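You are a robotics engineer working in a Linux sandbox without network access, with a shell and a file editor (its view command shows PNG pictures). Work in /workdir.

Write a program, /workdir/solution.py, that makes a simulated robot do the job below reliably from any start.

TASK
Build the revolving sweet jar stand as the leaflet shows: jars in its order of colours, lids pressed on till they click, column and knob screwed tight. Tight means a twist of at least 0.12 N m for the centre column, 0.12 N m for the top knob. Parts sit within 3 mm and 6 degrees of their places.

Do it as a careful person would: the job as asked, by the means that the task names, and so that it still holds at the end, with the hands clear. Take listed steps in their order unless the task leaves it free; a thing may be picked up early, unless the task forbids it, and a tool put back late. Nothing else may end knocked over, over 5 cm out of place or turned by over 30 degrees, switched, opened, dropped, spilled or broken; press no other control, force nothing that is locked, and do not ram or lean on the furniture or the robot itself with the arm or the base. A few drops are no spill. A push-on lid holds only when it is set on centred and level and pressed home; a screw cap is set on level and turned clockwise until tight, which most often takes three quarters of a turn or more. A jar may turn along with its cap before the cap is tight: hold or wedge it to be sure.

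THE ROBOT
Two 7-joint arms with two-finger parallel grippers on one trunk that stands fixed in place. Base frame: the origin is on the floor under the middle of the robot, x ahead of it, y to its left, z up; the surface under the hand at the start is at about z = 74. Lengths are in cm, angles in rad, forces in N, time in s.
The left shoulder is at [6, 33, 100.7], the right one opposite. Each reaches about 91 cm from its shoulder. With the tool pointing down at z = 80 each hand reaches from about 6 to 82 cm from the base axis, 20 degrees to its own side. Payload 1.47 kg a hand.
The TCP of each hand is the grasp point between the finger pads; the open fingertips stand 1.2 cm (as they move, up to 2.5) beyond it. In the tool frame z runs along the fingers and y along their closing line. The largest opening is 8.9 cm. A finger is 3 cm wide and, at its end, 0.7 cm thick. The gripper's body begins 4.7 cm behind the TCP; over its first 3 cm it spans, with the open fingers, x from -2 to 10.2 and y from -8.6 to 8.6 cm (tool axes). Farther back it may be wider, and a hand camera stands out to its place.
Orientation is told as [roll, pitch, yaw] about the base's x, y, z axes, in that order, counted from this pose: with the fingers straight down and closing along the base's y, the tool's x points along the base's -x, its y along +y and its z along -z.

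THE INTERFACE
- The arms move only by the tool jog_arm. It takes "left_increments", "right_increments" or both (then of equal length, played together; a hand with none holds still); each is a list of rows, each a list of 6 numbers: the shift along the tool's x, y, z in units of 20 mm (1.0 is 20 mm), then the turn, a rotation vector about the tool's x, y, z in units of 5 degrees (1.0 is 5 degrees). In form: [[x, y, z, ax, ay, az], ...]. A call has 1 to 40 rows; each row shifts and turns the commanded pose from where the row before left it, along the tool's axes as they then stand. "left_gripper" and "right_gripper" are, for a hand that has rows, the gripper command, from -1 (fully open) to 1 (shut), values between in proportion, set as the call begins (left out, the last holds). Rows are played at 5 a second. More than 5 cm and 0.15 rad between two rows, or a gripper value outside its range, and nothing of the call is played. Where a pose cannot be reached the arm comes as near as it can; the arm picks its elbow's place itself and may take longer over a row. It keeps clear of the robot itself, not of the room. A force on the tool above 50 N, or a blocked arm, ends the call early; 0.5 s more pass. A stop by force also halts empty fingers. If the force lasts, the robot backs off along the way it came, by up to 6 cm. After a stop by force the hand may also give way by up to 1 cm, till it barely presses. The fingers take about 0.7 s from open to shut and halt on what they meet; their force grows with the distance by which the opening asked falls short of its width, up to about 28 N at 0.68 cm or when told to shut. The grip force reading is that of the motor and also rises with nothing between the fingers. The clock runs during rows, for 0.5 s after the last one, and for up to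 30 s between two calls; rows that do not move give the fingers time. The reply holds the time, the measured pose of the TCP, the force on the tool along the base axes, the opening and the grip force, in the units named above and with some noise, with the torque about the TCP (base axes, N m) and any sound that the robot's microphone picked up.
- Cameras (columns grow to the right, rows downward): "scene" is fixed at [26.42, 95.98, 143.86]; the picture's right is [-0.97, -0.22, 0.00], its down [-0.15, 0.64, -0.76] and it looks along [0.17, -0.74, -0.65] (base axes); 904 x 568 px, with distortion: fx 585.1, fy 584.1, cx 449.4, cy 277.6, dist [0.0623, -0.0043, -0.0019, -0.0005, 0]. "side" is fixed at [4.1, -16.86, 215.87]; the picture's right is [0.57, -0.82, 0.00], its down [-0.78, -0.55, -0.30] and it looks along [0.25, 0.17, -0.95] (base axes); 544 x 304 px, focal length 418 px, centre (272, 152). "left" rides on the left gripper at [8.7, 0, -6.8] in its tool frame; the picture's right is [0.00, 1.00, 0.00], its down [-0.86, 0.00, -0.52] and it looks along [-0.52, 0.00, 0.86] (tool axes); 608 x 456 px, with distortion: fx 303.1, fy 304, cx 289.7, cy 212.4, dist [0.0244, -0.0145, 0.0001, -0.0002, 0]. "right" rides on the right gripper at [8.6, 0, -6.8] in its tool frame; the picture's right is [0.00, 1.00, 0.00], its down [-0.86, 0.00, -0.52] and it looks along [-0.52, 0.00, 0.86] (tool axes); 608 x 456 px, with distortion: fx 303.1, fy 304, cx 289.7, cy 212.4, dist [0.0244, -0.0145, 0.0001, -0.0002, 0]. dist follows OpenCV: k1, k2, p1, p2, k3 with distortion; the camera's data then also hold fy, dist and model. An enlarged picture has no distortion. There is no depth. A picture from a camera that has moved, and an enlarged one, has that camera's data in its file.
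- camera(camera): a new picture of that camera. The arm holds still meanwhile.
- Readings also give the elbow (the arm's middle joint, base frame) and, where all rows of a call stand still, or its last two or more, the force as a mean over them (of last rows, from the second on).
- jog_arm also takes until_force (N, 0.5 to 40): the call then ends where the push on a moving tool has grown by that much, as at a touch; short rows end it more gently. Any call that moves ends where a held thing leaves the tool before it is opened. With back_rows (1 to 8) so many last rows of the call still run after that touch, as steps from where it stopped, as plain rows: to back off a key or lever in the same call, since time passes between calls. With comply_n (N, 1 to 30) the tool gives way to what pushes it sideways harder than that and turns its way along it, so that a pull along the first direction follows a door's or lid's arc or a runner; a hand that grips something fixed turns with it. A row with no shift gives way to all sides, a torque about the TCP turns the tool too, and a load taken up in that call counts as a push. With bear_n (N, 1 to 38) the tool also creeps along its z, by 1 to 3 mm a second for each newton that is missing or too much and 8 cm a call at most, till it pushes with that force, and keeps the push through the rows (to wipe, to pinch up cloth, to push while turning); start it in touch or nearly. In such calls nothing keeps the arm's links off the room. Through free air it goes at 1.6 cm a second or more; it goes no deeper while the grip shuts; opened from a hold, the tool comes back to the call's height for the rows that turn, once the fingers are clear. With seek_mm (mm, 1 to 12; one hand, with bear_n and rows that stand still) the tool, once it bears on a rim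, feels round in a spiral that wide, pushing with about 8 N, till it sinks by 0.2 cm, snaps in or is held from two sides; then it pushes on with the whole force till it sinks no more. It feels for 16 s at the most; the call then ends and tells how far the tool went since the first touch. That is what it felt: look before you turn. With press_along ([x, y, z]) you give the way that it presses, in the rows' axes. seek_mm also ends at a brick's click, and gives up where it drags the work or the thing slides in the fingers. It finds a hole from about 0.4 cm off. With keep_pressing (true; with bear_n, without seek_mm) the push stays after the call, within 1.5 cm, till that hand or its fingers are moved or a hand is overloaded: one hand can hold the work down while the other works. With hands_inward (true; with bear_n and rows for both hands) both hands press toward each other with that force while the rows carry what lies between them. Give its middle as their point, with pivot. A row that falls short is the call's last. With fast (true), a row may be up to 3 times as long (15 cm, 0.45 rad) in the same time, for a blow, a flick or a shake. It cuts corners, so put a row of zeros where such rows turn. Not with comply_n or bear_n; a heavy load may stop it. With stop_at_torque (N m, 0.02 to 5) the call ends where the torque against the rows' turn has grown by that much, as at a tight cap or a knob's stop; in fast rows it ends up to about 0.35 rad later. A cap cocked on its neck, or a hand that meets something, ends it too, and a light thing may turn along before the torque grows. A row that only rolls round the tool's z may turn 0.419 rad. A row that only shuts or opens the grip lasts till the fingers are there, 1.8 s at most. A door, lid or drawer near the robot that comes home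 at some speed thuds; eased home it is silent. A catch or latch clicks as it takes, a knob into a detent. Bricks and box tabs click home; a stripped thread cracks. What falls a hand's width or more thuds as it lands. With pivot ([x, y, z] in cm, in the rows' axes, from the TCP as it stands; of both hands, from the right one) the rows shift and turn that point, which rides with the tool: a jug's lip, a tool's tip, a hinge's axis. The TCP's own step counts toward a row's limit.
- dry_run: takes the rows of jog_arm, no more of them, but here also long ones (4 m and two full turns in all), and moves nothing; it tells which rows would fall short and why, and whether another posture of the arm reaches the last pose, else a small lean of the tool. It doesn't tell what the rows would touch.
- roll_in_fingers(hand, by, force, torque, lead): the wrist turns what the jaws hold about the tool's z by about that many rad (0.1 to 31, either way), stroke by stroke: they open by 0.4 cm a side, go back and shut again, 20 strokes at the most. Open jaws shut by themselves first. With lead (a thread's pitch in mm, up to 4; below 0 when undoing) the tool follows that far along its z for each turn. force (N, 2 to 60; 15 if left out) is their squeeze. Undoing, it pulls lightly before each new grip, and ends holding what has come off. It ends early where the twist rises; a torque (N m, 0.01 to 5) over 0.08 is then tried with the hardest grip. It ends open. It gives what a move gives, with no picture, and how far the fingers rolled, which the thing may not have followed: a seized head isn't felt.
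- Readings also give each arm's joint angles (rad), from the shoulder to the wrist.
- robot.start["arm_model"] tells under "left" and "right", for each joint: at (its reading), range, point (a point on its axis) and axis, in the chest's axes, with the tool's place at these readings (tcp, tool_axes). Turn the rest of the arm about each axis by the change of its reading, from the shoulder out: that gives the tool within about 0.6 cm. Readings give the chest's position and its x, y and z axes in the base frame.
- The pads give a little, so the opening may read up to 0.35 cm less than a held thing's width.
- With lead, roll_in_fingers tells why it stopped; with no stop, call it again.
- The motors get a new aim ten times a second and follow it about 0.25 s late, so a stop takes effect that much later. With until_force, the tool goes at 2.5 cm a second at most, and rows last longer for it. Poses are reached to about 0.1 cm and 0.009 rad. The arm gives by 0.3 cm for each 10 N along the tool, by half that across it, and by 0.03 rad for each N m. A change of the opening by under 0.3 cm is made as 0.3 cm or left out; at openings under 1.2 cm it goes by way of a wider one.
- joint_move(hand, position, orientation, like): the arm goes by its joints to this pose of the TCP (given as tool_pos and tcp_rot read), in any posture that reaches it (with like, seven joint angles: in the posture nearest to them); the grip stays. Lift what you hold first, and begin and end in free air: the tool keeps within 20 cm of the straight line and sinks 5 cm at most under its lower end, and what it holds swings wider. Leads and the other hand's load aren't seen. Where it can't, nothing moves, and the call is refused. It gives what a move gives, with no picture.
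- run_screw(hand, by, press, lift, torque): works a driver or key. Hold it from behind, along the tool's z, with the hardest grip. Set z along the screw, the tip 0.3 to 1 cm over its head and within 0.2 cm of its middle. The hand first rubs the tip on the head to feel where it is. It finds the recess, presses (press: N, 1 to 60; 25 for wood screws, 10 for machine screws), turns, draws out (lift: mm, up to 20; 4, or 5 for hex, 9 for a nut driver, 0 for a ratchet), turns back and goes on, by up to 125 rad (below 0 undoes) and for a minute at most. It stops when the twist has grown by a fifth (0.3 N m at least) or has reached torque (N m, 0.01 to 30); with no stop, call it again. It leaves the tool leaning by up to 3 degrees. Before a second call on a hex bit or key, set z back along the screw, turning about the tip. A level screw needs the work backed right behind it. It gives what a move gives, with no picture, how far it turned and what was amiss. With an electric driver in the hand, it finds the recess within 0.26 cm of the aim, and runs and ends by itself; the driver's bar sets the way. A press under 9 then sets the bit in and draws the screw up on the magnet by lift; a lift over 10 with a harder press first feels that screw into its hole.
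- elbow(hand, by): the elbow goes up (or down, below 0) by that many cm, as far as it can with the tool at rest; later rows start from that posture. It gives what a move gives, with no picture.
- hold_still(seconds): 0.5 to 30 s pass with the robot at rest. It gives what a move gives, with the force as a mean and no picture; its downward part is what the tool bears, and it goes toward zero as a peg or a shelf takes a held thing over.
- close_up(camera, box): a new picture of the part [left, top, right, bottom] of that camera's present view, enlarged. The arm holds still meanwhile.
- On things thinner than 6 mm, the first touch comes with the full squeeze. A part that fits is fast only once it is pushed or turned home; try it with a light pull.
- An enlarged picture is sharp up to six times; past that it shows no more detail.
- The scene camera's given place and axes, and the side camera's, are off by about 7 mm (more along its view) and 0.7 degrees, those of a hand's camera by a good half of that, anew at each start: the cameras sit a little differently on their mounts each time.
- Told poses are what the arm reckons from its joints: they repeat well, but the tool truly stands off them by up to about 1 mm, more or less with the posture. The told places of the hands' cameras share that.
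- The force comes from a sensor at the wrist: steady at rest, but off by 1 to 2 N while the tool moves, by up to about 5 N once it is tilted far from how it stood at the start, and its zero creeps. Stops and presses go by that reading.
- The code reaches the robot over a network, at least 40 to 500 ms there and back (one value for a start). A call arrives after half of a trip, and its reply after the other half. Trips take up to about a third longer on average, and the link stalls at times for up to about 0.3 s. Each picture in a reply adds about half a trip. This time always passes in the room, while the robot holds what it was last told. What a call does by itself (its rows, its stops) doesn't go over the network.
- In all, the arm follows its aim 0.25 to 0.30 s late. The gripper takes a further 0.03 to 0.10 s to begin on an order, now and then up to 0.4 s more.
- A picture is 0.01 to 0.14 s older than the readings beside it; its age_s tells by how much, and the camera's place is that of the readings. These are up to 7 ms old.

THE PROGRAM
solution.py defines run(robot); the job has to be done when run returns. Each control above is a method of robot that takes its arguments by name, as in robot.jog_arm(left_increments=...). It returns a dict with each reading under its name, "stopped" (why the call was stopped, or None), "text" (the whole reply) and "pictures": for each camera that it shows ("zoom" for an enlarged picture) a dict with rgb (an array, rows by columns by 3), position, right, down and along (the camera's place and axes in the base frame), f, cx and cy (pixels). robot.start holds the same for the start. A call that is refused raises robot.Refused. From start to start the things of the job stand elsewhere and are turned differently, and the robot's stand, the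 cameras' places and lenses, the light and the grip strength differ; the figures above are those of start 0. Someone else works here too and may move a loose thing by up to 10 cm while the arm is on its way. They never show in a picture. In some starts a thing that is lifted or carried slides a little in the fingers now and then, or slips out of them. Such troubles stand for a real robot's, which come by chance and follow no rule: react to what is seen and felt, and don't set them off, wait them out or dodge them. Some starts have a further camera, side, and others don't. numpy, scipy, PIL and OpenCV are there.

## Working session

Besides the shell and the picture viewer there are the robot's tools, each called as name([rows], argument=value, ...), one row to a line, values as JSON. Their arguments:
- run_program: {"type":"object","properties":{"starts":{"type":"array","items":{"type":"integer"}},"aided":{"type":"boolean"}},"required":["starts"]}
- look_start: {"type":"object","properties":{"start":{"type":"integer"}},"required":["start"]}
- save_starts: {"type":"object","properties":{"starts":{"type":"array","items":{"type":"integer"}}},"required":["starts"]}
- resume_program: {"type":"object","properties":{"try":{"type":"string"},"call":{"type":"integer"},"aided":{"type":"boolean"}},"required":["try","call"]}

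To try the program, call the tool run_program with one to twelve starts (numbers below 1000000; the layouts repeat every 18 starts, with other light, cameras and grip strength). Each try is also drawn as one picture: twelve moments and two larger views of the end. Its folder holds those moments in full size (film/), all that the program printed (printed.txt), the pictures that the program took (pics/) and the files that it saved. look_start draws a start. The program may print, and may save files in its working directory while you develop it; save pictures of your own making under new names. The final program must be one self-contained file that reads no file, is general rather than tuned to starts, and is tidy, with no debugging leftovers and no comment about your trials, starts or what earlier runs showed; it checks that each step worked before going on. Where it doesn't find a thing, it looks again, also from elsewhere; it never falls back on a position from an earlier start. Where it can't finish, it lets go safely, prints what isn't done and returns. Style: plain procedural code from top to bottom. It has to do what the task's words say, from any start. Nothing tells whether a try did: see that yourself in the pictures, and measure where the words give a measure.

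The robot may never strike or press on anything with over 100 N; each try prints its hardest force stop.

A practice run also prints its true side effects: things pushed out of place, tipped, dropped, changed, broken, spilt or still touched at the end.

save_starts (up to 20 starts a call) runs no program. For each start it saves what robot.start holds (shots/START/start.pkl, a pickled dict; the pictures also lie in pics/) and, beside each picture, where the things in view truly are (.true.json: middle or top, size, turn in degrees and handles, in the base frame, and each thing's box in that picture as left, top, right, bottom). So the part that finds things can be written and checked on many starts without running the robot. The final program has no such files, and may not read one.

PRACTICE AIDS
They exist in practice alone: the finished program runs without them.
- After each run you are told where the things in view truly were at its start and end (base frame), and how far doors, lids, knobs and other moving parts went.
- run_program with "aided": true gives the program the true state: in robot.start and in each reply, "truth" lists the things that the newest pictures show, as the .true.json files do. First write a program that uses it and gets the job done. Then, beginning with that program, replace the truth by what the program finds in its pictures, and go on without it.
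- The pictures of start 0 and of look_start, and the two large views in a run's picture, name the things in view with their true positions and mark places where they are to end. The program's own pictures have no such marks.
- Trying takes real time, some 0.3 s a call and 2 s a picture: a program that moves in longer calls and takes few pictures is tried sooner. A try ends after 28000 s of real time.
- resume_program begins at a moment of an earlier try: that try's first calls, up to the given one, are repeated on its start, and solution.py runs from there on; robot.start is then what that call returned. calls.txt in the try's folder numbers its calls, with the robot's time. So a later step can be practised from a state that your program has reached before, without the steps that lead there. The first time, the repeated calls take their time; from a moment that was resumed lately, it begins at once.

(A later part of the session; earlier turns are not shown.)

```bash
cd /workdir && ls -la . src dev && cat src/a_const.py src/b_geom.py
```

```text
.:
total 72
drwxr-xr-x  9 agent agent  4096 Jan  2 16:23 .
drwxr-xr-x 22 root  root   4096 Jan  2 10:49 ..
drwxr-xr-x  2 agent agent  4096 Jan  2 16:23 dev
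-rw-r--r--  1 agent agent 28524 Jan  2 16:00 layouts.txt
drwxr-xr-x  2 agent agent  4096 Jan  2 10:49 pics
drwxr-xr-x 10 agent agent  4096 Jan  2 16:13 runs
drwxr-xr-x 20 agent agent  4096 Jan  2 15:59 shots
-rw-r--r--  1 agent agent  4016 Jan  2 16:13 solution.py
drwxr-xr-x  2 agent agent  4096 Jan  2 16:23 src
drwxr-xr-x  3 agent agent  4096 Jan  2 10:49 start0
drwxr-xr-x  2 agent agent  4096 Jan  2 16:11 v

dev:
total 80
drwxr-xr-x 2 agent agent 4096 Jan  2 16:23 .
drwxr-xr-x 9 agent agent 4096 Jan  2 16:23 ..
-rw-r--r-- 1 agent agent  368 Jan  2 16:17 L.npy
-rw-r--r-- 1 agent agent 2336 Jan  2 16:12 ba1.py
-rw-r--r-- 1 agent agent 1823 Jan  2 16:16 ba2.py
-rw-r--r-- 1 agent agent 2073 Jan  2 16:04 base0.py
-rw-r--r-- 1 agent agent 2132 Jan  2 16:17 cal.pkl
-rw-r--r-- 1 agent agent  176 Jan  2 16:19 d0.npy
-rw-r--r-- 1 agent agent 2864 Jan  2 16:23 debug.py
-rw-r--r-- 1 agent agent 1195 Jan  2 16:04 e1.py
-rw-r--r-- 1 agent agent 1288 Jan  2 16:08 e2.py
-rw-r--r-- 1 agent agent 1943 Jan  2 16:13 e3.py
-rw-r--r-- 1 agent agent 1162 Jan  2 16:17 fing1.py
-rw-r--r-- 1 agent agent 2279 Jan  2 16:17 fing2.py
-rw-r--r-- 1 agent agent 3692 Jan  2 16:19 geo1.py
-rw-r--r-- 1 agent agent 1315 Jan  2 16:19 ik0.py
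-rw-r--r-- 1 agent agent  204 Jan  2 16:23 lib.py
-rw-r--r-- 1 agent agent  665 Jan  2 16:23 t_cal.py
-rw-r--r-- 1 agent agent 2975 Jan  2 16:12 vis0.py
-rw-r--r-- 1 agent agent 1190 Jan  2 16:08 warp.py

src:
total 36
drwxr-xr-x 2 agent agent  4096 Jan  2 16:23 .
drwxr-xr-x 9 agent agent  4096 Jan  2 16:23 ..
-rw-r--r-- 1 agent agent  3046 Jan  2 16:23 a_const.py
-rw-r--r-- 1 agent agent  2404 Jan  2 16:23 b_geom.py
-rw-r--r-- 1 agent agent 13815 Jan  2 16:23 c_vision.py
-rw-r--r-- 1 agent agent  3830 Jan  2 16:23 d_motion.py
"""Builds the revolving sweet jar stand. Lengths in cm, angles in rad, forces in N."""
import cv2
import numpy as np
from scipy.optimize import least_squares
from scipy.spatial.transform import Rotation

EX, EY, EZ = np.eye(3)
UPRIGHT = np.eye(3)
TOOL_DOWN = np.diag([-1.0, 1.0, -1.0])
FULL_GAP = 8.88

# Straight edges of the open +y finger in the tool frame; the other finger is its mirror image.
FINGER_EDGES = [
    ((-1.442, 4.440, 0.70), (-1.444, 4.441, -3.20), 24),
    ((-1.100, 4.433, 1.048), (1.100, 4.430, 1.046), 20),
    ((1.614, 5.125, 0.85), (1.619, 5.125, -0.10), 14),
    ((1.428, 4.750, 1.144), (1.428, 5.100, 1.144), 8),
    ((0.806, 5.824, -0.50), (0.810, 5.826, -1.30), 12),
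]

# The parts are turned shapes. profile: (radius, height) outline of the solid;
# circles: edges that show in a picture; sides: walls whose silhouettes show.
SHAPES = {
    'foot': dict(
        profile=[(0, 0), (7.2, 0), (7.2, .8), (1.6, 2.0), (1.6, 2.4), (.5, 2.4), (.5, 6.4), (.4, 6.5),
                 (.4, 7.45), (.3, 7.6), (0, 7.6)],
        circles=[(7.19, .8), (1.59, 2.35), (.305, 7.6)],
        sides=[(.49, 2.9, .49, 6.2), (.41, 6.6, .41, 7.3)]),
    'bearing': dict(
        profile=[(.55, 0), (1.5, 0), (1.5, 1), (.68, 1), (.55, .87)],
        circles=[(1.49, 1.0), (.67, 1.0)],
        sides=[]),
    'large carrier': dict(
        profile=[(.55, 0), (9.4, 0), (9.4, .3), (1.3, .3), (1.3, 3), (.55, 3)],
        circles=[(9.38, .3), (1.29, 3.0), (.54, 3.0)],
        sides=[(1.29, .8, 1.29, 2.8)], rings=(4, 6.0)),
    'small carrier': dict(
        profile=[(.55, 0), (8.5, 0), (8.5, .3), (1.3, .3), (1.3, 3), (.55, 3)],
        circles=[(8.48, .3), (1.29, 3.0), (.54, 3.0)],
        sides=[(1.29, .8, 1.29, 2.8)], rings=(3, 5.1)),
    'column': dict(
        profile=[(0, 0), (1.6, 0), (1.6, 1.8), (1.2, 1.8), (1.2, 7.0), (1.6, 7.0), (1.6, 7.4), (.5, 7.4),
                 (.5, 11.4), (.4, 11.5), (.4, 12.45), (.3, 12.6), (0, 12.6)],
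        circles=[(1.59, 0), (1.59, 1.8), (1.59, 7.0), (1.59, 7.4), (.305, 12.6)],
        sides=[(1.59, .1, 1.59, 1.7), (1.19, 2.0, 1.19, 6.8), (.49, 7.7, .49, 11.2), (.41, 11.6, .41, 12.3)]),
    'knob': dict(
        profile=[(0, 0), (1.1, 0), (1.1, 1.3), (1.38, 1.7), (1.38, 2.8), (.8, 3.5), (0, 3.5)],
        circles=[(1.09, 0), (1.09, 1.3), (1.36, 2.8), (.78, 3.5)],
        sides=[(1.09, .1, 1.09, 1.2), (1.36, 1.8, 1.36, 2.7), (1.28, 2.9, .86, 3.4)]),
    'jar': dict(
        profile=[(0, 0), (2.6, 0), (2.6, 4.7), (2.0, 5.3), (2.0, 6.2), (1.75, 6.2), (1.75, 5.2), (0, 5.2)],
        circles=[(2.62, 1.8), (2.62, 3.8), (1.99, 6.2), (1.77, 6.2)],
        sides=[(2.6, .4, 2.6, 4.6), (2.0, 5.4, 2.0, 6.1)]),
    'lid': dict(
        profile=[(0, 0), (2.35, 0), (2.35, 1.0), (.7, 1.15), (.9, 1.7), (.9, 2.3), (.58, 2.6), (0, 2.6)],
        circles=[(2.33, 1.0), (.89, 2.3), (.58, 2.6)],
        sides=[]),
}
RING_CIRCLES = [(2.95, 1.1)]

S = {}  # what the program knows at the moment: readings, calibration, places of things


class Trouble(Exception):
    """A step could not be done."""


# ---------------------------------------------------------------- geometry

def unit(v):
    return v / np.maximum(np.linalg.norm(v, axis=-1, keepdims=True), 1e-9)


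def turn(vector):
    return Rotation.from_rotvec(vector).as_matrix()


def turn_between(Ra, Rb):
    """Rotation vector, in the base frame, that takes Ra to Rb."""
    return Rotation.from_matrix(Rb @ Ra.T).as_rotvec()


def heading(angle):
    return np.array([np.cos(angle), np.sin(angle), 0.0])


def bearing_of(v):
    return np.arctan2(v[1], v[0])


def apart(a, b):
    return float(np.hypot(a[0] - b[0], a[1] - b[1]))


def wrap(angle, period=2 * np.pi):
    return (angle + period / 2) % period - period / 2


def tool_axes(side, lean=0.0, toward=0.0):
    """Fingers down with the camera at the bearing `side`, then leant toward the bearing `toward`."""
    return turn(np.cross(EZ, heading(toward)) * lean) @ turn(EZ * (side + np.pi)) @ TOOL_DOWN


def tip_length(gap):
    """How far the fingertips stand beyond the TCP at this opening."""
    return np.sqrt(5.5 ** 2 - (3.5465 - (FULL_GAP - gap) / 2) ** 2) - 3.0


def thing(kind, origin, axes=UPRIGHT, **more):
    return dict(kind=kind, o=np.array(origin, float), R=axes, **more)


def height_of(kind):
    return max(z for _, z in SHAPES[kind]['profile'])


def radius_of(kind):
    return max(r for r, _ in SHAPES[kind]['profile'])


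def middle_of(part):
    return part['o'] + part['R'][:, 2] * height_of(part['kind']) / 2


def ring_offsets(kind):
    """Middles of a carrier's rings in its own frame, anticlockwise from above."""
    count, radius = SHAPES[kind].get('rings', (0, 0))
    return [radius * heading(2 * np.pi * k / count) for k in range(count)]


def circle(r, z, count, middle=np.zeros(3)):
    a = (np.arange(count) + 0.3) * 2 * np.pi / count
    return (middle + np.stack([r * np.cos(a), r * np.sin(a), z + 0 * a], 1),
            np.stack([-np.sin(a), np.cos(a), 0 * a], 1))


def segment(a, b, count):
    a, b = np.array(a, float), np.array(b, float)
    return np.linspace(a, b, count), np.tile(unit(b - a), (count, 1))


def joined(curves):
    return np.vstack([c[0] for c in curves]), np.vstack([c[1] for c in curves])


def hull_points(part):
    """Points all over a part's surface, in the base frame."""
    points = [circle(r, z, 12)[0] for r, z in SHAPES[part['kind']]['profile']]
    return part['o'] + np.vstack(points) @ part['R'].T
```

```bash
cd /workdir && cat src/c_vision.py src/d_motion.py dev/debug.py dev/lib.py
```

```text
# ---------------------------------------------------------------- pictures

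def picture_axes(picture):
    u, _, vt = np.linalg.svd(np.array([picture['right'], picture['down'], picture['along']]))
    return u @ vt


def plain_view(picture):
    """A picture without distortion, with its camera's told place."""
    rgb = np.ascontiguousarray(picture['rgb'][..., :3])
    if 'dist' in picture:
        lens = np.array([[picture['f'], 0, picture['cx']], [0, picture['fy'], picture['cy']], [0, 0, 1]])
        square = lens.copy()
        square[1, 1] = picture['f']
        rgb = cv2.undistort(rgb, lens, np.array(picture['dist'], float), None, square)
    return dict(rgb=rgb, f=picture['f'], c=np.array([picture['cx'], picture['cy']]), slopes={},
                C=np.array(picture['position'], float), A=picture_axes(picture))


def nudged(view, offset):
    """The view with its camera shifted and turned, both along the camera's own axes."""
    return dict(view, C=view['C'] + offset[:3] @ view['A'], A=turn(offset[3:]).T @ view['A'])


def project(view, points):
    d = (points - view['C']) @ view['A'].T
    return view['f'] * d[..., :2] / np.maximum(d[..., 2:], 0.5) + view['c']


def hand_view(hand, picture):
    """A hand camera's picture with the corrected camera, the tool's pose and where the fingers hide things."""
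    arm, view = S[hand], plain_view(picture)
    R = view['A'].T @ arm['mount axes']
    p = view['C'] - R @ arm['mount']
    view = dict(nudged(view, arm['offset']), p=p, R=R, hand=hand)
    view['fingers'] = np.zeros(view['rgb'].shape[:2], np.uint8)
    for box in finger_boxes(gap(hand)):
        corners = project(view, p + box @ R.T)
        cv2.fillConvexPoly(view['fingers'], cv2.convexHull(np.round(corners).astype(np.int32)), 1)
    return view


def finger_boxes(opening):
    """Corners of boxes round the fingers and their links, in the tool frame."""
    y, tip = opening / 2, tip_length(opening)
    sizes = [(1.7, y - .08, y + .8, tip + .05, tip - 5.0), (1.1, y + .5, y + 1.5, tip - 1.3, tip - 5.0),
             (1.5, y + .1, y + 3.0, tip - 4.2, tip - 6.2), (1.5, y + .5, y + 4.4, tip - 5.6, tip - 7.5)]
    return [np.array([(x, side * v, z) for x in (-w, w) for v in (y0, y1) for z in (z0, z1)])
            for w, y0, y1, z0, z1 in sizes for side in (1, -1)]


def look(hand, points=None, margin=0.0):
    """A new picture of a hand's camera: all of it, or enlarged to show these points and a margin."""
    if points is None:
        return hand_view(hand, S['robot'].camera(camera=hand)['pictures'][hand])
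    arm = S[hand]
    p, R = pose(hand)
    camera = nudged(dict(arm['lens'], C=p + R @ arm['mount'], A=arm['mount axes'] @ R.T), arm['offset'])
    pixels = project(camera, points)
    pad = margin * camera['f'] / np.linalg.norm(points.mean(0) - camera['C'])
    low, high = pixels.min(0) - pad, pixels.max(0) + pad
    frame = arm['lens']['size']
    size = frame * np.clip(((high - low) / frame).max(), 0.2, 0.98)
    corner = np.clip((low + high - size) / 2, 0, frame - size)
    box = [int(v) for v in (*corner, *(corner + size))]
    return hand_view(hand, S['robot'].close_up(camera=hand, box=box)['pictures']['zoom'])


def slopes(view, blur):
    """Gradients of brightness and hue, and the size that grain alone gives them."""
    if blur not in view['slopes']:
        logs = np.log(view['rgb'].astype(np.float32) + 12)
        tones = np.dstack([logs.mean(2), 2 * (logs[..., 0] - logs[..., 1]), 2 * (logs[..., 1] - logs[..., 2])])
        tones = cv2.GaussianBlur(tones, (0, 0), blur)
        gx, gy = (cv2.Sobel(tones, -1, i, 1 - i) * (blur * 2.5 / 8) for i in (1, 0))
        grain = float(np.percentile(np.linalg.norm(gx[::4, ::4], axis=2), 40))
        view['slopes'][blur] = gx, gy, max(grain, 0.008)
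    return view['slopes'][blur]


def edge_weight(slope, grain):
    return np.clip((slope - 1.5 * grain) / (slope + 1.5 * grain + 0.03), 0, 1)


def image_normals(view, points, tangents):
    pixels = project(view, points)
    along = unit(project(view, points + 0.01 * tangents) - pixels)
    return pixels, np.stack([along[:, 1], -along[:, 0]], 1)


def find_edges(view, points, tangents, reach):
    """For each model point the nearest clear edge across it: pixel, normal and weight."""
    gx, gy, grain = slopes(view, 1.2)
    pixels, normals = image_normals(view, points, tangents)
    steps = np.arange(-reach, reach + 0.1, 0.5)
    grid = (pixels[:, None] + steps[None, :, None] * normals[:, None]).astype(np.float32)
    slope = np.linalg.norm(cv2.remap(gx, grid, None, cv2.INTER_LINEAR) * normals[:, None, :1]
                           + cv2.remap(gy, grid, None, cv2.INTER_LINEAR) * normals[:, None, 1:], axis=2)
    inner = slope[:, 1:-1]
    merit = (inner > slope[:, :-2]) & (inner >= slope[:, 2:])
    merit = merit * edge_weight(inner, grain) * np.exp(-0.5 * (steps[1:-1] / (0.6 * reach)) ** 2)
    rows, best = np.arange(len(points)), merit.argmax(1) + 1
    a, b, c = (slope[rows, best + k] for k in (-1, 0, 1))
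    weights = np.where(merit.max(1) > 0, edge_weight(b, grain), 0)
    offsets = np.where(weights > 0, steps[best] + 0.25 * (a - c) / np.minimum(a - 2 * b + c, -1e-6), 0)
    return pixels + offsets[:, None] * normals, normals, weights


def edge_maps(view, blur):
    """How clear an edge each pixel has, for eight directions of its normal."""
    key = ('maps', blur)
    if key not in view['slopes']:
        gx, gy, grain = slopes(view, blur)
        xx, xy, yy = (gx * gx).sum(2), (gx * gy).sum(2), (gy * gy).sum(2)
        maps = []
        for angle in np.arange(8) * np.pi / 8:
            c, s = np.float32(np.cos(angle)), np.float32(np.sin(angle))
            across = np.sqrt(np.maximum(c * c * xx + 2 * c * s * xy + s * s * yy, 0))
            along = np.sqrt(np.maximum(s * s * xx - 2 * c * s * xy + c * c * yy, 0))
            maps.append(edge_weight(across, grain) * np.clip(1 - along / (across + 1e-6), 0, 1))
        view['slopes'][key] = np.array(maps)
    return view['slopes'][key]


def best_shift(view, points, tangents, reach, blur):
    """The shift in pixels, up to `reach`, that lays the model best on the picture's edges, and its merit."""
    maps, reach = edge_maps(view, blur), int(np.ceil(reach))
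    pixels, normals = image_normals(view, points, tangents)
    bins = np.round(np.arctan2(normals[:, 1], normals[:, 0]) * 8 / np.pi).astype(int) % 8
    total = np.zeros((2 * reach + 1, 2 * reach + 1), np.float32)
    rows, cols = maps.shape[1:]
    for (u, v), k in zip(np.round(pixels).astype(int) - reach, bins):
        u0, v0, u1, v1 = max(u, 0), max(v, 0), min(u + 2 * reach + 1, cols), min(v + 2 * reach + 1, rows)
        if u1 > u0 and v1 > v0:
            total[v0 - v:v1 - v, u0 - u:u1 - u] += maps[k, v0:v1, u0:u1]
    v, u = np.unravel_index(total.argmax(), total.shape)
    return np.array([u - reach, v - reach], float), float(total.max()) / len(points)


def hidden_by(part, points, eye):
    """Which of these points the part hides from the eye."""
    shape = SHAPES[part['kind']]
    if 'section' not in shape:
        corners = np.array(shape['profile']) * 100
        section = np.zeros((int(corners[:, 1].max()) + 3, int(corners[:, 0].max()) + 3), np.uint8)
        cv2.fillPoly(section, [np.round(corners + [0, 1]).astype(np.int32)], 1)
        shape['section'] = cv2.erode(section, np.ones((5, 5), np.uint8))
    section = shape['section']
    points, eye = (points - part['o']) @ part['R'], (eye - part['o']) @ part['R']
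    steps = np.r_[np.arange(0.05, 1, 0.05), np.arange(1, 22, 0.15)]
    path = points[:, None] + steps[None, :, None] * unit(eye - points)[:, None]
    r = np.minimum(np.hypot(path[..., 0], path[..., 1]) * 100 + 0.5, section.shape[1] - 1).astype(int)
    z = np.clip(path[..., 2] * 100 + 1.5, 0, section.shape[0] - 1).astype(int)
    return section[z, r].any(1)


def outline(view, part, others=()):
    """Points and tangents of the edges of a part that this view can show, in the base frame."""
    shape = SHAPES[part['kind']]
    eye = (view['C'] - part['o']) @ part['R']
    curves = [circle(r, z, int(16 + 22 * r ** 0.75)) for r, z in shape['circles']]
    curves += [circle(r, z, 48, middle) for middle in ring_offsets(part['kind']) for r, z in RING_CIRCLES]
    for r0, z0, r1, z1 in shape['sides']:
        cosine = (r0 + (r1 - r0) / (z1 - z0) * (eye[2] - z0)) / max(np.hypot(eye[0], eye[1]), 1e-6)
        if abs(cosine) < 0.9:
            for side in (1, -1):
                out = heading(bearing_of(eye) + side * np.arccos(cosine))
                curves.append(segment(r0 * out + z0 * EZ, r1 * out + z1 * EZ, int(3 + 4 * (z1 - z0))))
    points, tangents = joined(curves)
    points, tangents = part['o'] + points @ part['R'].T, tangents @ part['R'].T
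    pixels = np.round(project(view, points)).astype(int)
    keep = ((pixels >= 4) & (pixels < np.array(view['rgb'].shape[1::-1]) - 4)).all(1)
    keep[keep] = view['fingers'][pixels[keep, 1], pixels[keep, 0]] == 0
    for body in (part, *others):
        keep[keep] = ~hidden_by(body, points[keep], view['C'])
    return points[keep], tangents[keep]


def fit(view, part, shifts, turns=(), span=1.0, others=(), pivot=None):
    """Lays a part's edges on the picture.

    shifts and turns are the ways in which the part may have moved, each as long as it is likely to
    be; the first two shifts are searched `span` far. The result's score is the share of its edges seen.
    """
    shifts, turns = np.array(shifts, float), np.array(turns, float).reshape(-1, 3)
    pivot = middle_of(part) if pivot is None else pivot

    def moved(points, x):
        return (points - pivot) @ turn(x[len(shifts):] @ turns).T + pivot + x[:len(shifts)] @ shifts

    def placed(x):
        return dict(part, o=moved(part['o'], x), R=turn(x[len(shifts):] @ turns) @ part['R'])

    x = np.zeros(len(shifts) + len(turns))
    scale = view['f'] / np.linalg.norm(middle_of(part) - view['C'])
    for reach, blur in ((span * scale, 2.5), (min(span, 0.4) * scale, 1.2)):
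        points, tangents = outline(view, placed(x), others)
        if len(points) < 15:
            return dict(part, score=0.0)
        middle = points.mean(0)
        per_shift = (project(view, middle + 0.01 * shifts[:2]) - project(view, middle)).T / 0.01
        x[:2] += np.linalg.lstsq(per_shift, best_shift(view, points, tangents, reach, blur)[0], rcond=None)[0]
    for reach in (9, 6, 4, 3, 3):
        points, tangents = outline(view, placed(x), others)
        if len(points) < 15:
            return dict(part, score=0.0)
        edges, normals, weights = find_edges(view, points, tangents, reach)
        rest = (points - pivot - x[:len(shifts)] @ shifts) @ turn(x[len(shifts):] @ turns) + pivot

        def misses(x):
            return ((project(view, moved(rest, x)) - edges) * normals).sum(1)

        x = least_squares(lambda x: np.r_[weights * misses(x), x], x, loss='soft_l1', f_scale=reach / 4,
                          max_nfev=12).x
    score = float(np.mean(np.minimum(weights / 0.3, 1) * (np.abs(misses(x)) < 1.5)))
    return dict(placed(x), score=score)


def calibrate(hand):
    """Finds how a hand's camera truly sits on its mount, from the edges of the open fingers."""
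    arm = S[hand]
    wide = S['robot'].start['pictures'][hand]
    size = np.array(wide['rgb'].shape[1::-1], float)
    arm['lens'] = dict(f=wide['f'], c=np.array([wide['cx'], wide['cy']]), size=size)
    p, R = pose(hand)
    fingers = []
    for side, (left, right) in ((-1, (0.03, 0.46)), (1, (0.52, 0.95))):
        box = [int(v) for v in np.array([left, 0.5, right, 0.93]) * np.tile(size, 2)]
        view = plain_view(S['robot'].close_up(camera=hand, box=box)['pictures']['zoom'])
        view.update(C=(view['C'] - p) @ R, A=view['A'] @ R)
        flip = np.array([1, side, 1])
        fingers.append((view, *joined([segment(flip * a, flip * b, n) for a, b, n in FINGER_EDGES])))
    arm['mount'], arm['mount axes'] = view['C'], view['A']

    def refined(offset, targets):
        def misses(offset):
            return np.concatenate([w * ((project(nudged(view, offset), points) - edges) * normals).sum(1)
                                   for (view, points, _), (edges, normals, w) in zip(fingers, targets)])
        usual = np.array([0.3, 0.3, 0.5, 0.005, 0.005, 0.005])
        offset = least_squares(lambda x: np.r_[misses(x), 0.25 * x / usual], offset, loss='soft_l1',
                               f_scale=0.4, x_scale=usual, max_nfev=20).x
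        return offset, misses(offset)

    tries = []
    for depth in (0.0, -0.8, 0.8):
        offset, targets = np.array([0, 0, depth, 0, 0, 0.0]), []
        for view, points, tangents in fingers:
            view = nudged(view, offset)
            pixels, normals = image_normals(view, points, tangents)
            targets.append((pixels + best_shift(dark_only(view), points, tangents, 110, 2.5)[0], normals, 1.0))
        offset, _ = refined(offset, targets)
        for reach in (12, 8, 5, 3, 3):
            targets = [find_edges(nudged(dark_only(view), offset), points, tangents, reach)
                       for view, points, tangents in fingers]
            offset, misses = refined(offset, targets)
        seen = np.concatenate([w for _, _, w in targets]) > 0.4
        tries.append((float(np.mean(seen & (np.abs(misses) < 0.5))), offset))
    score, arm['offset'] = max(tries, key=lambda t: t[0])
    return score


def dark_only(view):
    """The view in grey with all that is light made even, so that the black fingers stand out."""
    if 'dark' not in view['slopes']:
        grey = view['rgb'].max(2)
        level = 0.8 * np.percentile(grey, 75)
        view['slopes']['dark'] = np.dstack([np.minimum(grey, level).astype(np.uint8)] * 3), {}
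    rgb, cache = view['slopes']['dark']
    return dict(view, rgb=rgb, slopes=cache)


# ---------------------------------------------------------------- moving

def act(control, **arguments):
    S['reply'] = getattr(S['robot'], control)(**arguments)
    return S['reply']


def pose(hand):
    angles = S['reply'][hand + '_tcp_rot']
    return np.array(S['reply'][hand + '_tool_pos'], float), Rotation.from_euler('xyz', angles).as_matrix() @ TOOL_DOWN


def gap(hand):
    return S['reply'][hand + '_finger_gap']


def force(hand):
    return np.array(S['reply'][hand + '_force'], float)


def aim(hand):
    """The pose last commanded, which the next rows start from; the measured one where they differ."""
    p, R = pose(hand)
    told_p, told_R = S[hand].get('aim', (p, R))
    if np.linalg.norm(p - told_p) > 0.07 or np.linalg.norm(turn_between(R, told_R)) > 0.007:
        return p, R
    return told_p, told_R


def line(start, end, step, twist=0.14):
    """Poses evenly spaced from after `start` to `end`."""
    (pa, Ra), (pb, Rb) = start, end
    swing = turn_between(Ra, Rb)
    count = int(max(1, np.ceil(np.linalg.norm(pb - pa) / step), np.ceil(np.linalg.norm(swing) / twist)))
    return [(pa + (pb - pa) * t, turn(swing * t) @ Ra) for t in np.arange(1, count + 1) / count]


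def follow(hand, poses, opening=None, **options):
    """Plays these poses, a row each. Returns why it stopped, or None."""
    if opening is not None:
        options[hand + '_gripper'] = float(np.clip(1 - 2 * opening / FULL_GAP, -1, 1))
    p, R = aim(hand)
    for first in range(0, len(poses), 40):
        rows = []
        for next_p, next_R in poses[first:first + 40]:
            shift, swing = (next_p - p) @ R / 2, turn_between(R, next_R) @ R / np.radians(5)
            rows.append([float(v) for v in (*shift, *swing)])
            p, R = next_p, next_R
        reply = act('jog_arm', **{hand + '_increments': rows}, **options)
        S[hand]['aim'] = p, R
        if reply['stopped']:
            return reply['stopped']
    return None


def move(hand, p, R=None, step=2.5, **options):
    start = aim(hand)
    return follow(hand, line(start, (p, start[1] if R is None else R), step), **options)


def shift(hand, by, **options):
    return move(hand, aim(hand)[0] + by, **options)


def set_fingers(hand, opening):
    follow(hand, [aim(hand)], opening=opening)


def shoulder(hand):
    return np.array(S['robot'].start['chest position']) + S['robot'].start['arm_model'][hand]['point'][0]


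def wrist(hand, p, R):
    """With the elbow up: the wrist's distance from the shoulder, and the last joint's angle."""
    axis, base = R[:, 2], shoulder(hand)
    behind = p - 24.7 * axis
    forearm = behind - (base + 28 * EZ + 0.1 * (behind - base))
    out = unit(forearm - axis * (forearm @ axis))
    roll = np.arctan2(np.cross(R[:, 0], out) @ axis, out @ R[:, 0])
    return float(np.linalg.norm(behind - 7.6 * out - base)), roll if hand == 'left' else -roll


def in_reach(hand, p, R):
    distance, roll = wrist(hand, p, R)
    return 18.0 < distance < 63.0 and abs(roll) < 2.65


def route(hand, end):
    """Poses to `end`, turning whichever way round keeps the last joint within its range."""
    (pa, Ra), (pb, Rb) = aim(hand), end
    x, y, z, w = Rotation.from_matrix(Rb @ Ra.T).as_quat()
    short = wrap(2 * np.arctan2(z, w))
    lean = turn_between(Ra, turn(-short * EZ) @ Rb)
    joint = S['reply'][hand + '_joint angles'][6]
    routes = []
    for yaw in (short, short - np.sign(short) * 2 * np.pi):
        count = int(2 + max(np.linalg.norm(pb - pa) / 3.0, (abs(yaw) + np.linalg.norm(lean)) / 0.14))
        poses = [(pa + (pb - pa) * t, turn(yaw * t * EZ) @ turn(lean * t) @ Ra) for t in np.linspace(0, 1, count)]
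        rolls = np.unwrap([joint] + [wrist(hand, p, R)[1] for p, R in poses])
        routes.append((abs(rolls[-1]), poses[1:]))
    return min(routes, key=lambda r: r[0])[1]


# ======================= DEV ONLY
import pickle, time
np.set_printoptions(suppress=True, linewidth=200, precision=2)
DBG = dict(n=0, calls=0, views=[])
_act, _fit, _hand_view = act, fit, hand_view
def log(*a): print('[%d|%.0fs]' % (DBG['calls'], S['reply']['time_s']), *a)
class Counted:
    def __init__(s, r): s._r = r
    def __getattr__(s, n):
        v = getattr(s._r, n)
        if n in ('start', 'Refused'): return v
        def f(**k):
            DBG['calls'] += 1
            return v(**k)
        return f
def act(control, **k):
    r = _act(control, **k)
    h = k.get('hand') or ('left' if 'left_increments' in k else 'right' if 'right_increments' in k else S.get('main', 'left'))
    skip = ('time_s', 'left_', 'right_', 'chest', 'left joints allow', 'right joints allow')
    extra = [l for l in r['text'].split('\n') if l and not l.startswith(skip)]
    opts = {a: b for a, b in k.items() if 'increments' not in a and a != 'hand'}
    log(control[:4], h[0], len(k.get(h + '_increments', [])), opts or '', r[h + '_tool_pos'], r[h + '_tcp_rot'], 'F', r[h + '_force'], 'T', r[h + '_ft_torque'], 'gap', r[h + '_finger_gap'], r[h + '_finger_force'], 'q7', r[h + '_joint angles'][6], 'el', round(r[h + '_elbow'][2]), extra or '')
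    return r
def hand_view(hand, picture):
    v = _hand_view(hand, picture); v['call'] = DBG['calls']
    return v
def overlay(view, parts, others=()):
    im = view['rgb'][:, :, ::-1].copy()
    for part, col in parts:
        for u in project(view, outline(view, part, others)[0]):
            cv2.circle(im, tuple(int(a) for a in np.round(u * 8)), 7, col, -1, cv2.LINE_AA, 3)
    return im
def fit(view, part, shifts, turns=(), span=1.0, others=(), pivot=None):
    r = _fit(view, part, shifts, turns, span, others, pivot)
    DBG['n'] += 1
    name = 'f%03d_c%d_%s' % (DBG['n'], view.get('call', 0), part['kind'].replace(' ', ''))
    log('fit', name, 'o', r['o'], 'd', r['o'] - part['o'], 'axis', r['R'][:, 2], 'yaw %.1f' % np.degrees(bearing_of(r['R'][:, 0])), 'score %.2f' % r['score'])
    im = overlay(view, [(r, (255, 0, 0))], others); cv2.putText(im, '%s %.2f' % (name, r['score']), (5, 20), 0, .6, (0, 0, 255), 2)
    cv2.imwrite(name + '.jpg', im, [cv2.IMWRITE_JPEG_QUALITY, 80])
    pickle.dump((dict({k: v for k, v in view.items() if k not in ('rgb', 'slopes', 'fingers')}, gap=gap(view['hand'])), part, shifts, turns, span, others, pivot, r), open(name + '.pkl', 'wb'))
    return r
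def truth(name=None):
    T = S['robot'].camera(camera='side' if 'side' in S['robot'].start['pictures'] else 'scene').get('truth', [])
    for t in T:
        if name and any(n in t['name'] for n in name): log('TRUTH', t['name'], t['centre'], t['yaw'], t['tilt'], t['foot_top_z'])
    return T
def begin(robot):
    S.clear(); S.update(robot=Counted(robot), reply=robot.start, left={}, right={}, table=74.0, main='left')
import sys,os,glob,pickle,json
import numpy as np, cv2
SRC=''.join(open(f).read() for f in sorted(glob.glob('/workdir/src/*.py')))
exec(SRC)
np.set_printoptions(suppress=True, linewidth=200, precision=3)
```

View /workdir/start0/pics/000_scene.png

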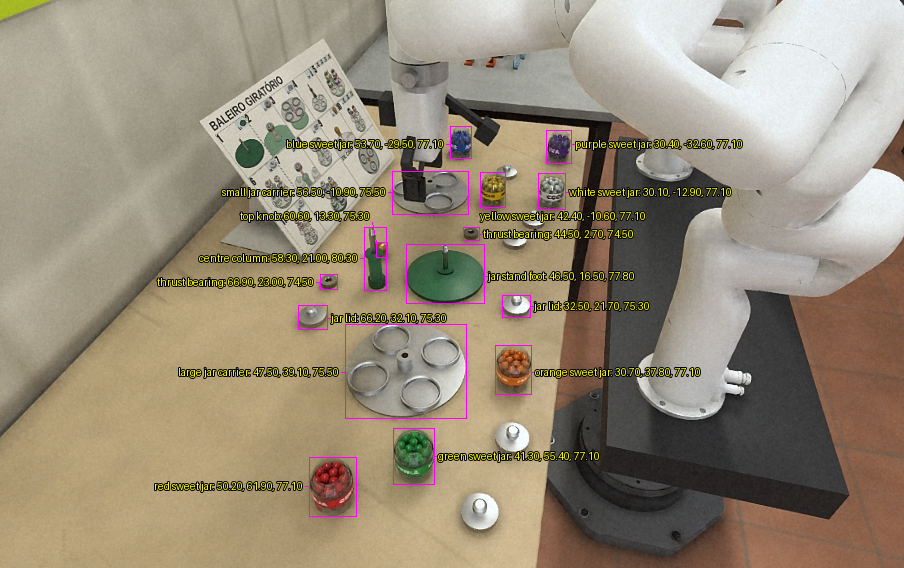

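```bash
cd /workdir && head -60 layouts.txt && cat shots/0/*scene.true.json 2>/dev/null | head -40; ls shots/0 shots/0/pics start0/pics runs/* | head -80
```

```text
== 0 [47.72, 23.95, 100.04] [0.002, 0.0, 0.0] [43.42, -16.04, 106.06] [-0.002, -0.002, 0.0] [-0.02, -0.04, 100.7] [('scene', (568, 904, 3), 585.1, [26.42, 95.98, 143.86]), ('right', (456, 608, 3), 303.1, [34.82, -16.02, 112.82]), ('left', (456, 608, 3), 303.1, [39.02, 24.03, 106.78]), ('side', (304, 544, 3), 417.6, [4.1, -16.86, 215.87])]
    blue sweet jar [53.7, -29.5, 77.1] [5.2, 5.2, 6.2] -105.0 0 [74.0, 80.2] {}
    centre column [58.3, 21.0, 80.3] [3.2, 3.2, 12.6] -90.0 0 [74.0, 86.6] {}
    green sweet jar [41.3, 55.4, 77.1] [5.2, 5.2, 6.2] 166.0 0 [74.0, 80.2] {}
    jar lid [32.5, 21.7, 75.3] [4.7, 4.7, 2.6] 115.0 0 [74.0, 76.6] {}
    jar lid [66.2, 32.1, 75.3] [4.7, 4.7, 2.6] -67.0 0 [74.0, 76.6] {}
    jar stand foot [46.5, 16.5, 77.8] [14.4, 14.4, 7.6] -102.0 0 [74.0, 81.6] {}
    large jar carrier [47.5, 39.1, 75.5] [18.8, 18.8, 3.0] -96.0 0 [74.0, 77.0] {}
    orange sweet jar [30.7, 37.8, 77.1] [5.2, 5.2, 6.2] -112.0 0 [74.0, 80.2] {}
    purple sweet jar [30.4, -32.6, 77.1] [5.2, 5.2, 6.2] 35.0 0 [74.0, 80.2] {}
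    red sweet jar [50.2, 61.9, 77.1] [5.2, 5.2, 6.2] 146.0 0 [74.0, 80.2] {}
    small jar carrier [56.5, -10.9, 75.5] [17.0, 17.0, 3.0] 96.0 0 [74.0, 77.0] {}
    thrust bearing [44.5, 2.7, 74.5] [3.0, 3.0, 1.0] 79.0 0 [74.0, 75.0] {}
    thrust bearing [66.9, 23.0, 74.5] [3.0, 3.0, 1.0] -74.0 0 [74.0, 75.0] {}
    top knob [60.6, 13.3, 75.3] [2.8, 2.7, 3.5] -28.0 90 [74.0, 76.7] {}
    white sweet jar [30.1, -12.9, 77.1] [5.2, 5.2, 6.2] -152.0 0 [74.0, 80.2] {}
    yellow sweet jar [42.4, -10.6, 77.1] [5.2, 5.2, 6.2] -84.0 0 [74.0, 80.2] {}
== 1 [40.94, 21.6, 107.42] [0.002, 0.005, 0.002] [37.66, -10.71, 109.6] [0.0, 0.0, 0.0] [0.02, -0.0, 100.7] [('scene', (568, 904, 3), 765.1, [-18.09, 126.38, 166.17]), ('right', (456, 608, 3), 303.1, [29.06, -10.7, 116.36]), ('left', (456, 608, 3), 303.1, [32.3, 21.65, 114.21]), ('side', (304, 544, 3), 274.7, [17.58, 34.16, 192.4])]
    blue sweet jar [31.1, -21.4, 77.1] [5.2, 5.2, 6.2] -91.0 0 [74.0, 80.2] {}
    centre column [55.1, 21.0, 75.6] [3.2, 3.2, 12.6] 74.0 90 [74.0, 77.2] {}
    green sweet jar [28.1, 49.2, 77.1] [5.2, 5.2, 6.2] -69.0 0 [74.0, 80.2] {}
    jar lid [26.4, 39.6, 75.3] [4.7, 4.7, 2.6] 20.0 0 [74.0, 76.6] {}
    jar lid [65.1, 63.3, 75.3] [4.7, 4.7, 2.6] 121.0 0 [74.0, 76.6] {}
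    jar stand foot [40.1, 21.6, 77.8] [14.4, 14.4, 7.6] -93.0 0 [74.0, 81.6] {}
    large jar carrier [43.8, 46.4, 75.5] [18.8, 18.8, 3.0] -89.0 0 [74.0, 77.0] {}
    orange sweet jar [36.8, 61.8, 77.1] [5.2, 5.2, 6.2] -47.0 0 [74.0, 80.2] {}
    purple sweet jar [44.7, -17.0, 77.1] [5.2, 5.2, 6.2] 156.0 0 [74.0, 80.2] {}
    red sweet jar [26.0, 75.2, 77.1] [5.2, 5.2, 6.2] 38.0 0 [74.0, 80.2] {}
    small jar carrier [46.2, -0.5, 75.5] [17.0, 17.0, 3.0] -86.0 0 [74.0, 77.0] {}
    thrust bearing [55.7, -13.2, 74.5] [3.0, 3.0, 1.0] 59.0 0 [74.0, 75.0] {}
    thrust bearing [64.7, 35.5, 74.5] [3.0, 3.0, 1.0] 47.0 0 [74.0, 75.0] {}
    top knob [61.4, -5.5, 75.3] [2.8, 2.7, 3.5] 26.0 90 [74.0, 76.7] {}
    white sweet jar [45.0, -26.9, 77.1] [5.2, 5.2, 6.2] 75.0 0 [74.0, 80.2] {}
    yellow sweet jar [28.0, -5.1, 77.1] [5.2, 5.2, 6.2] -88.0 0 [74.0, 80.2] {}
== 2 [53.59, 32.61, 102.45] [0.0, -0.001, 0.0] [43.57, -15.63, 99.54] [0.0, 0.0, 0.0] [-0.01, -0.01, 100.69] [('scene', (568, 904, 3), 542.2, [63.0, -49.37, 167.84]), ('right', (456, 608, 3), 303.1, [34.95, -15.62, 106.33]), ('left', (456, 608, 3), 303.1, [44.9, 32.69, 109.19]), ('side', (304, 544, 3), 368.7, [25.92, 37.62, 194.95])]
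    blue sweet jar [44.0, -11.1, 77.1] [5.2, 5.2, 6.2] 72.0 0 [74.0, 80.2] {}
    centre column [70.6, 14.6, 75.6] [3.2, 3.2, 12.6] -136.0 90 [74.0, 77.2] {}
    green sweet jar [45.2, 51.2, 77.1] [5.2, 5.2, 6.2] -175.0 0 [74.0, 80.2] {}
    jar lid [41.0, 35.5, 75.3] [4.7, 4.7, 2.6] -116.0 0 [74.0, 76.6] {}
    jar lid [43.2, 64.5, 75.3] [4.7, 4.7, 2.6] 27.0 0 [74.0, 76.6] {}
    jar stand foot [56.0, 21.6, 77.8] [14.4, 14.4, 7.6] -91.0 0 [74.0, 81.6] {}
    large jar carrier [60.0, 45.0, 75.5] [18.8, 18.8, 3.0] -89.0 0 [74.0, 77.0] {}
    orange sweet jar [52.8, 76.0, 77.1] [5.2, 5.2, 6.2] -64.0 0 [74.0, 80.2] {}
    purple sweet jar [43.3, -20.4, 77.1] [5.2, 5.2, 6.2] 42.0 0 [74.0, 80.2] {}
    red sweet jar [55.3, 62.9, 77.1] [5.2, 5.2, 6.2] -13.0 0 [74.0, 80.2] {}
    small jar carrier [65.1, -5.8, 75.5] [17.0, 17.0, 3.0] -56.0 0 [74.0, 77.0] {}
    thrust bearing [63.6, 59.1, 74.5] [3.0, 3.0, 1.0] 68.0 0 [74.0, 75.0] {}
    thrust bearing [77.8, 40.1, 74.5] [3.0, 3.0, 1.0] 34.0 0 [74.0, 75.0] {}
    top knob [48.6, -2.3, 75.3] [2.8, 2.7, 3.5] 30.0 90 [74.0, 76.7] {}
    white sweet jar [71.3, -26.6, 77.1] [5.2, 5.2, 6.2] 142.0 0 [74.0, 80.2] {}
    yellow sweet jar [40.8, -2.9, 77.1] [5.2, 5.2, 6.2] -91.0 0 [74.0, 80.2] {}
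== 3 [38.27, 26.02, 106.36] [0.003, -0.004, 0.001] [38.07, -9.18, 107.76] [0.0, -0.002, -0.003] [0.02, -0.01, 100.69] [('scene', (568, 904, 3), 602.4, [76.76, -34.63, 164.04]), ('right', (456, 608, 3), 303.1, [29.49, -9.1, 114.53]), ('left', (456, 608, 3), 303.1, [29.57, 26.04, 113.1]), ('side', (304, 544, 3), 417.6, [7.94, 27.41, 216.28])]
    blue sweet jar [45.4, -17.6, 77.1] [5.2, 5.2, 6.2] -81.0 0 [74.0, 80.2] {}
    centre column [66.8, 29.9, 75.6] [3.2, 3.2, 12.6] -149.0 90 [74.0, 77.2] {}
    green sweet jar [43.1, 60.2, 77.1] [5.2, 5.2, 6.2] 17.0 0 [74.0, 80.2] {}
    jar lid [34.8, 32.7, 75.3] [4.7, 4.7, 2.6] 120.0 0 [74.0, 76.6] {}
    jar lid [77.6, 48.4, 75.3] [4.7, 4.7, 2.6] 106.0 0 [74.0, 76.6] {}
    jar stand foot [47.9, 17.0, 77.8] [14.4, 14.4, 7.6] -92.0 0 [74.0, 81.6] {}
    large jar carrier [49.2, 40.0, 75.5] [18.8, 18.8, 3.0] -90.0 0 [74.0, 77.0] {}
    orange sweet jar [34.7, 47.3, 77.1] [5.2, 5.2, 6.2] -16.0 0 [74.0, 80.2] {}
runs/002_start0:
calls.txt
film
film.png
pics
printed.txt
solution.py

runs/003_start0:
calls.txt
film
film.png
leaf.png
pics
printed.txt
solution.py

runs/004_start0:
calls.txt
film
film.png
pics
printed.txt
shots.pkl
solution.py

runs/005_start0:
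calls.txt
film
film.png
pics
printed.txt
shots.pkl
solution.py
truth.pkl

runs/006_start12:
calls.txt
film
film.png
pics
printed.txt
shots.pkl
solution.py
truth.pkl

runs/006_start25:
calls.txt
film
film.png
pics
printed.txt
shots.pkl
solution.py
truth.pkl

runs/006_start30:
calls.txt
film
film.png
pics
printed.txt
shots.pkl
solution.py
truth.pkl

runs/006_start7:
calls.txt
film
film.png
pics
printed.txt
shots.pkl
solution.py
truth.pkl

shots/0:
pics
start.pkl
```

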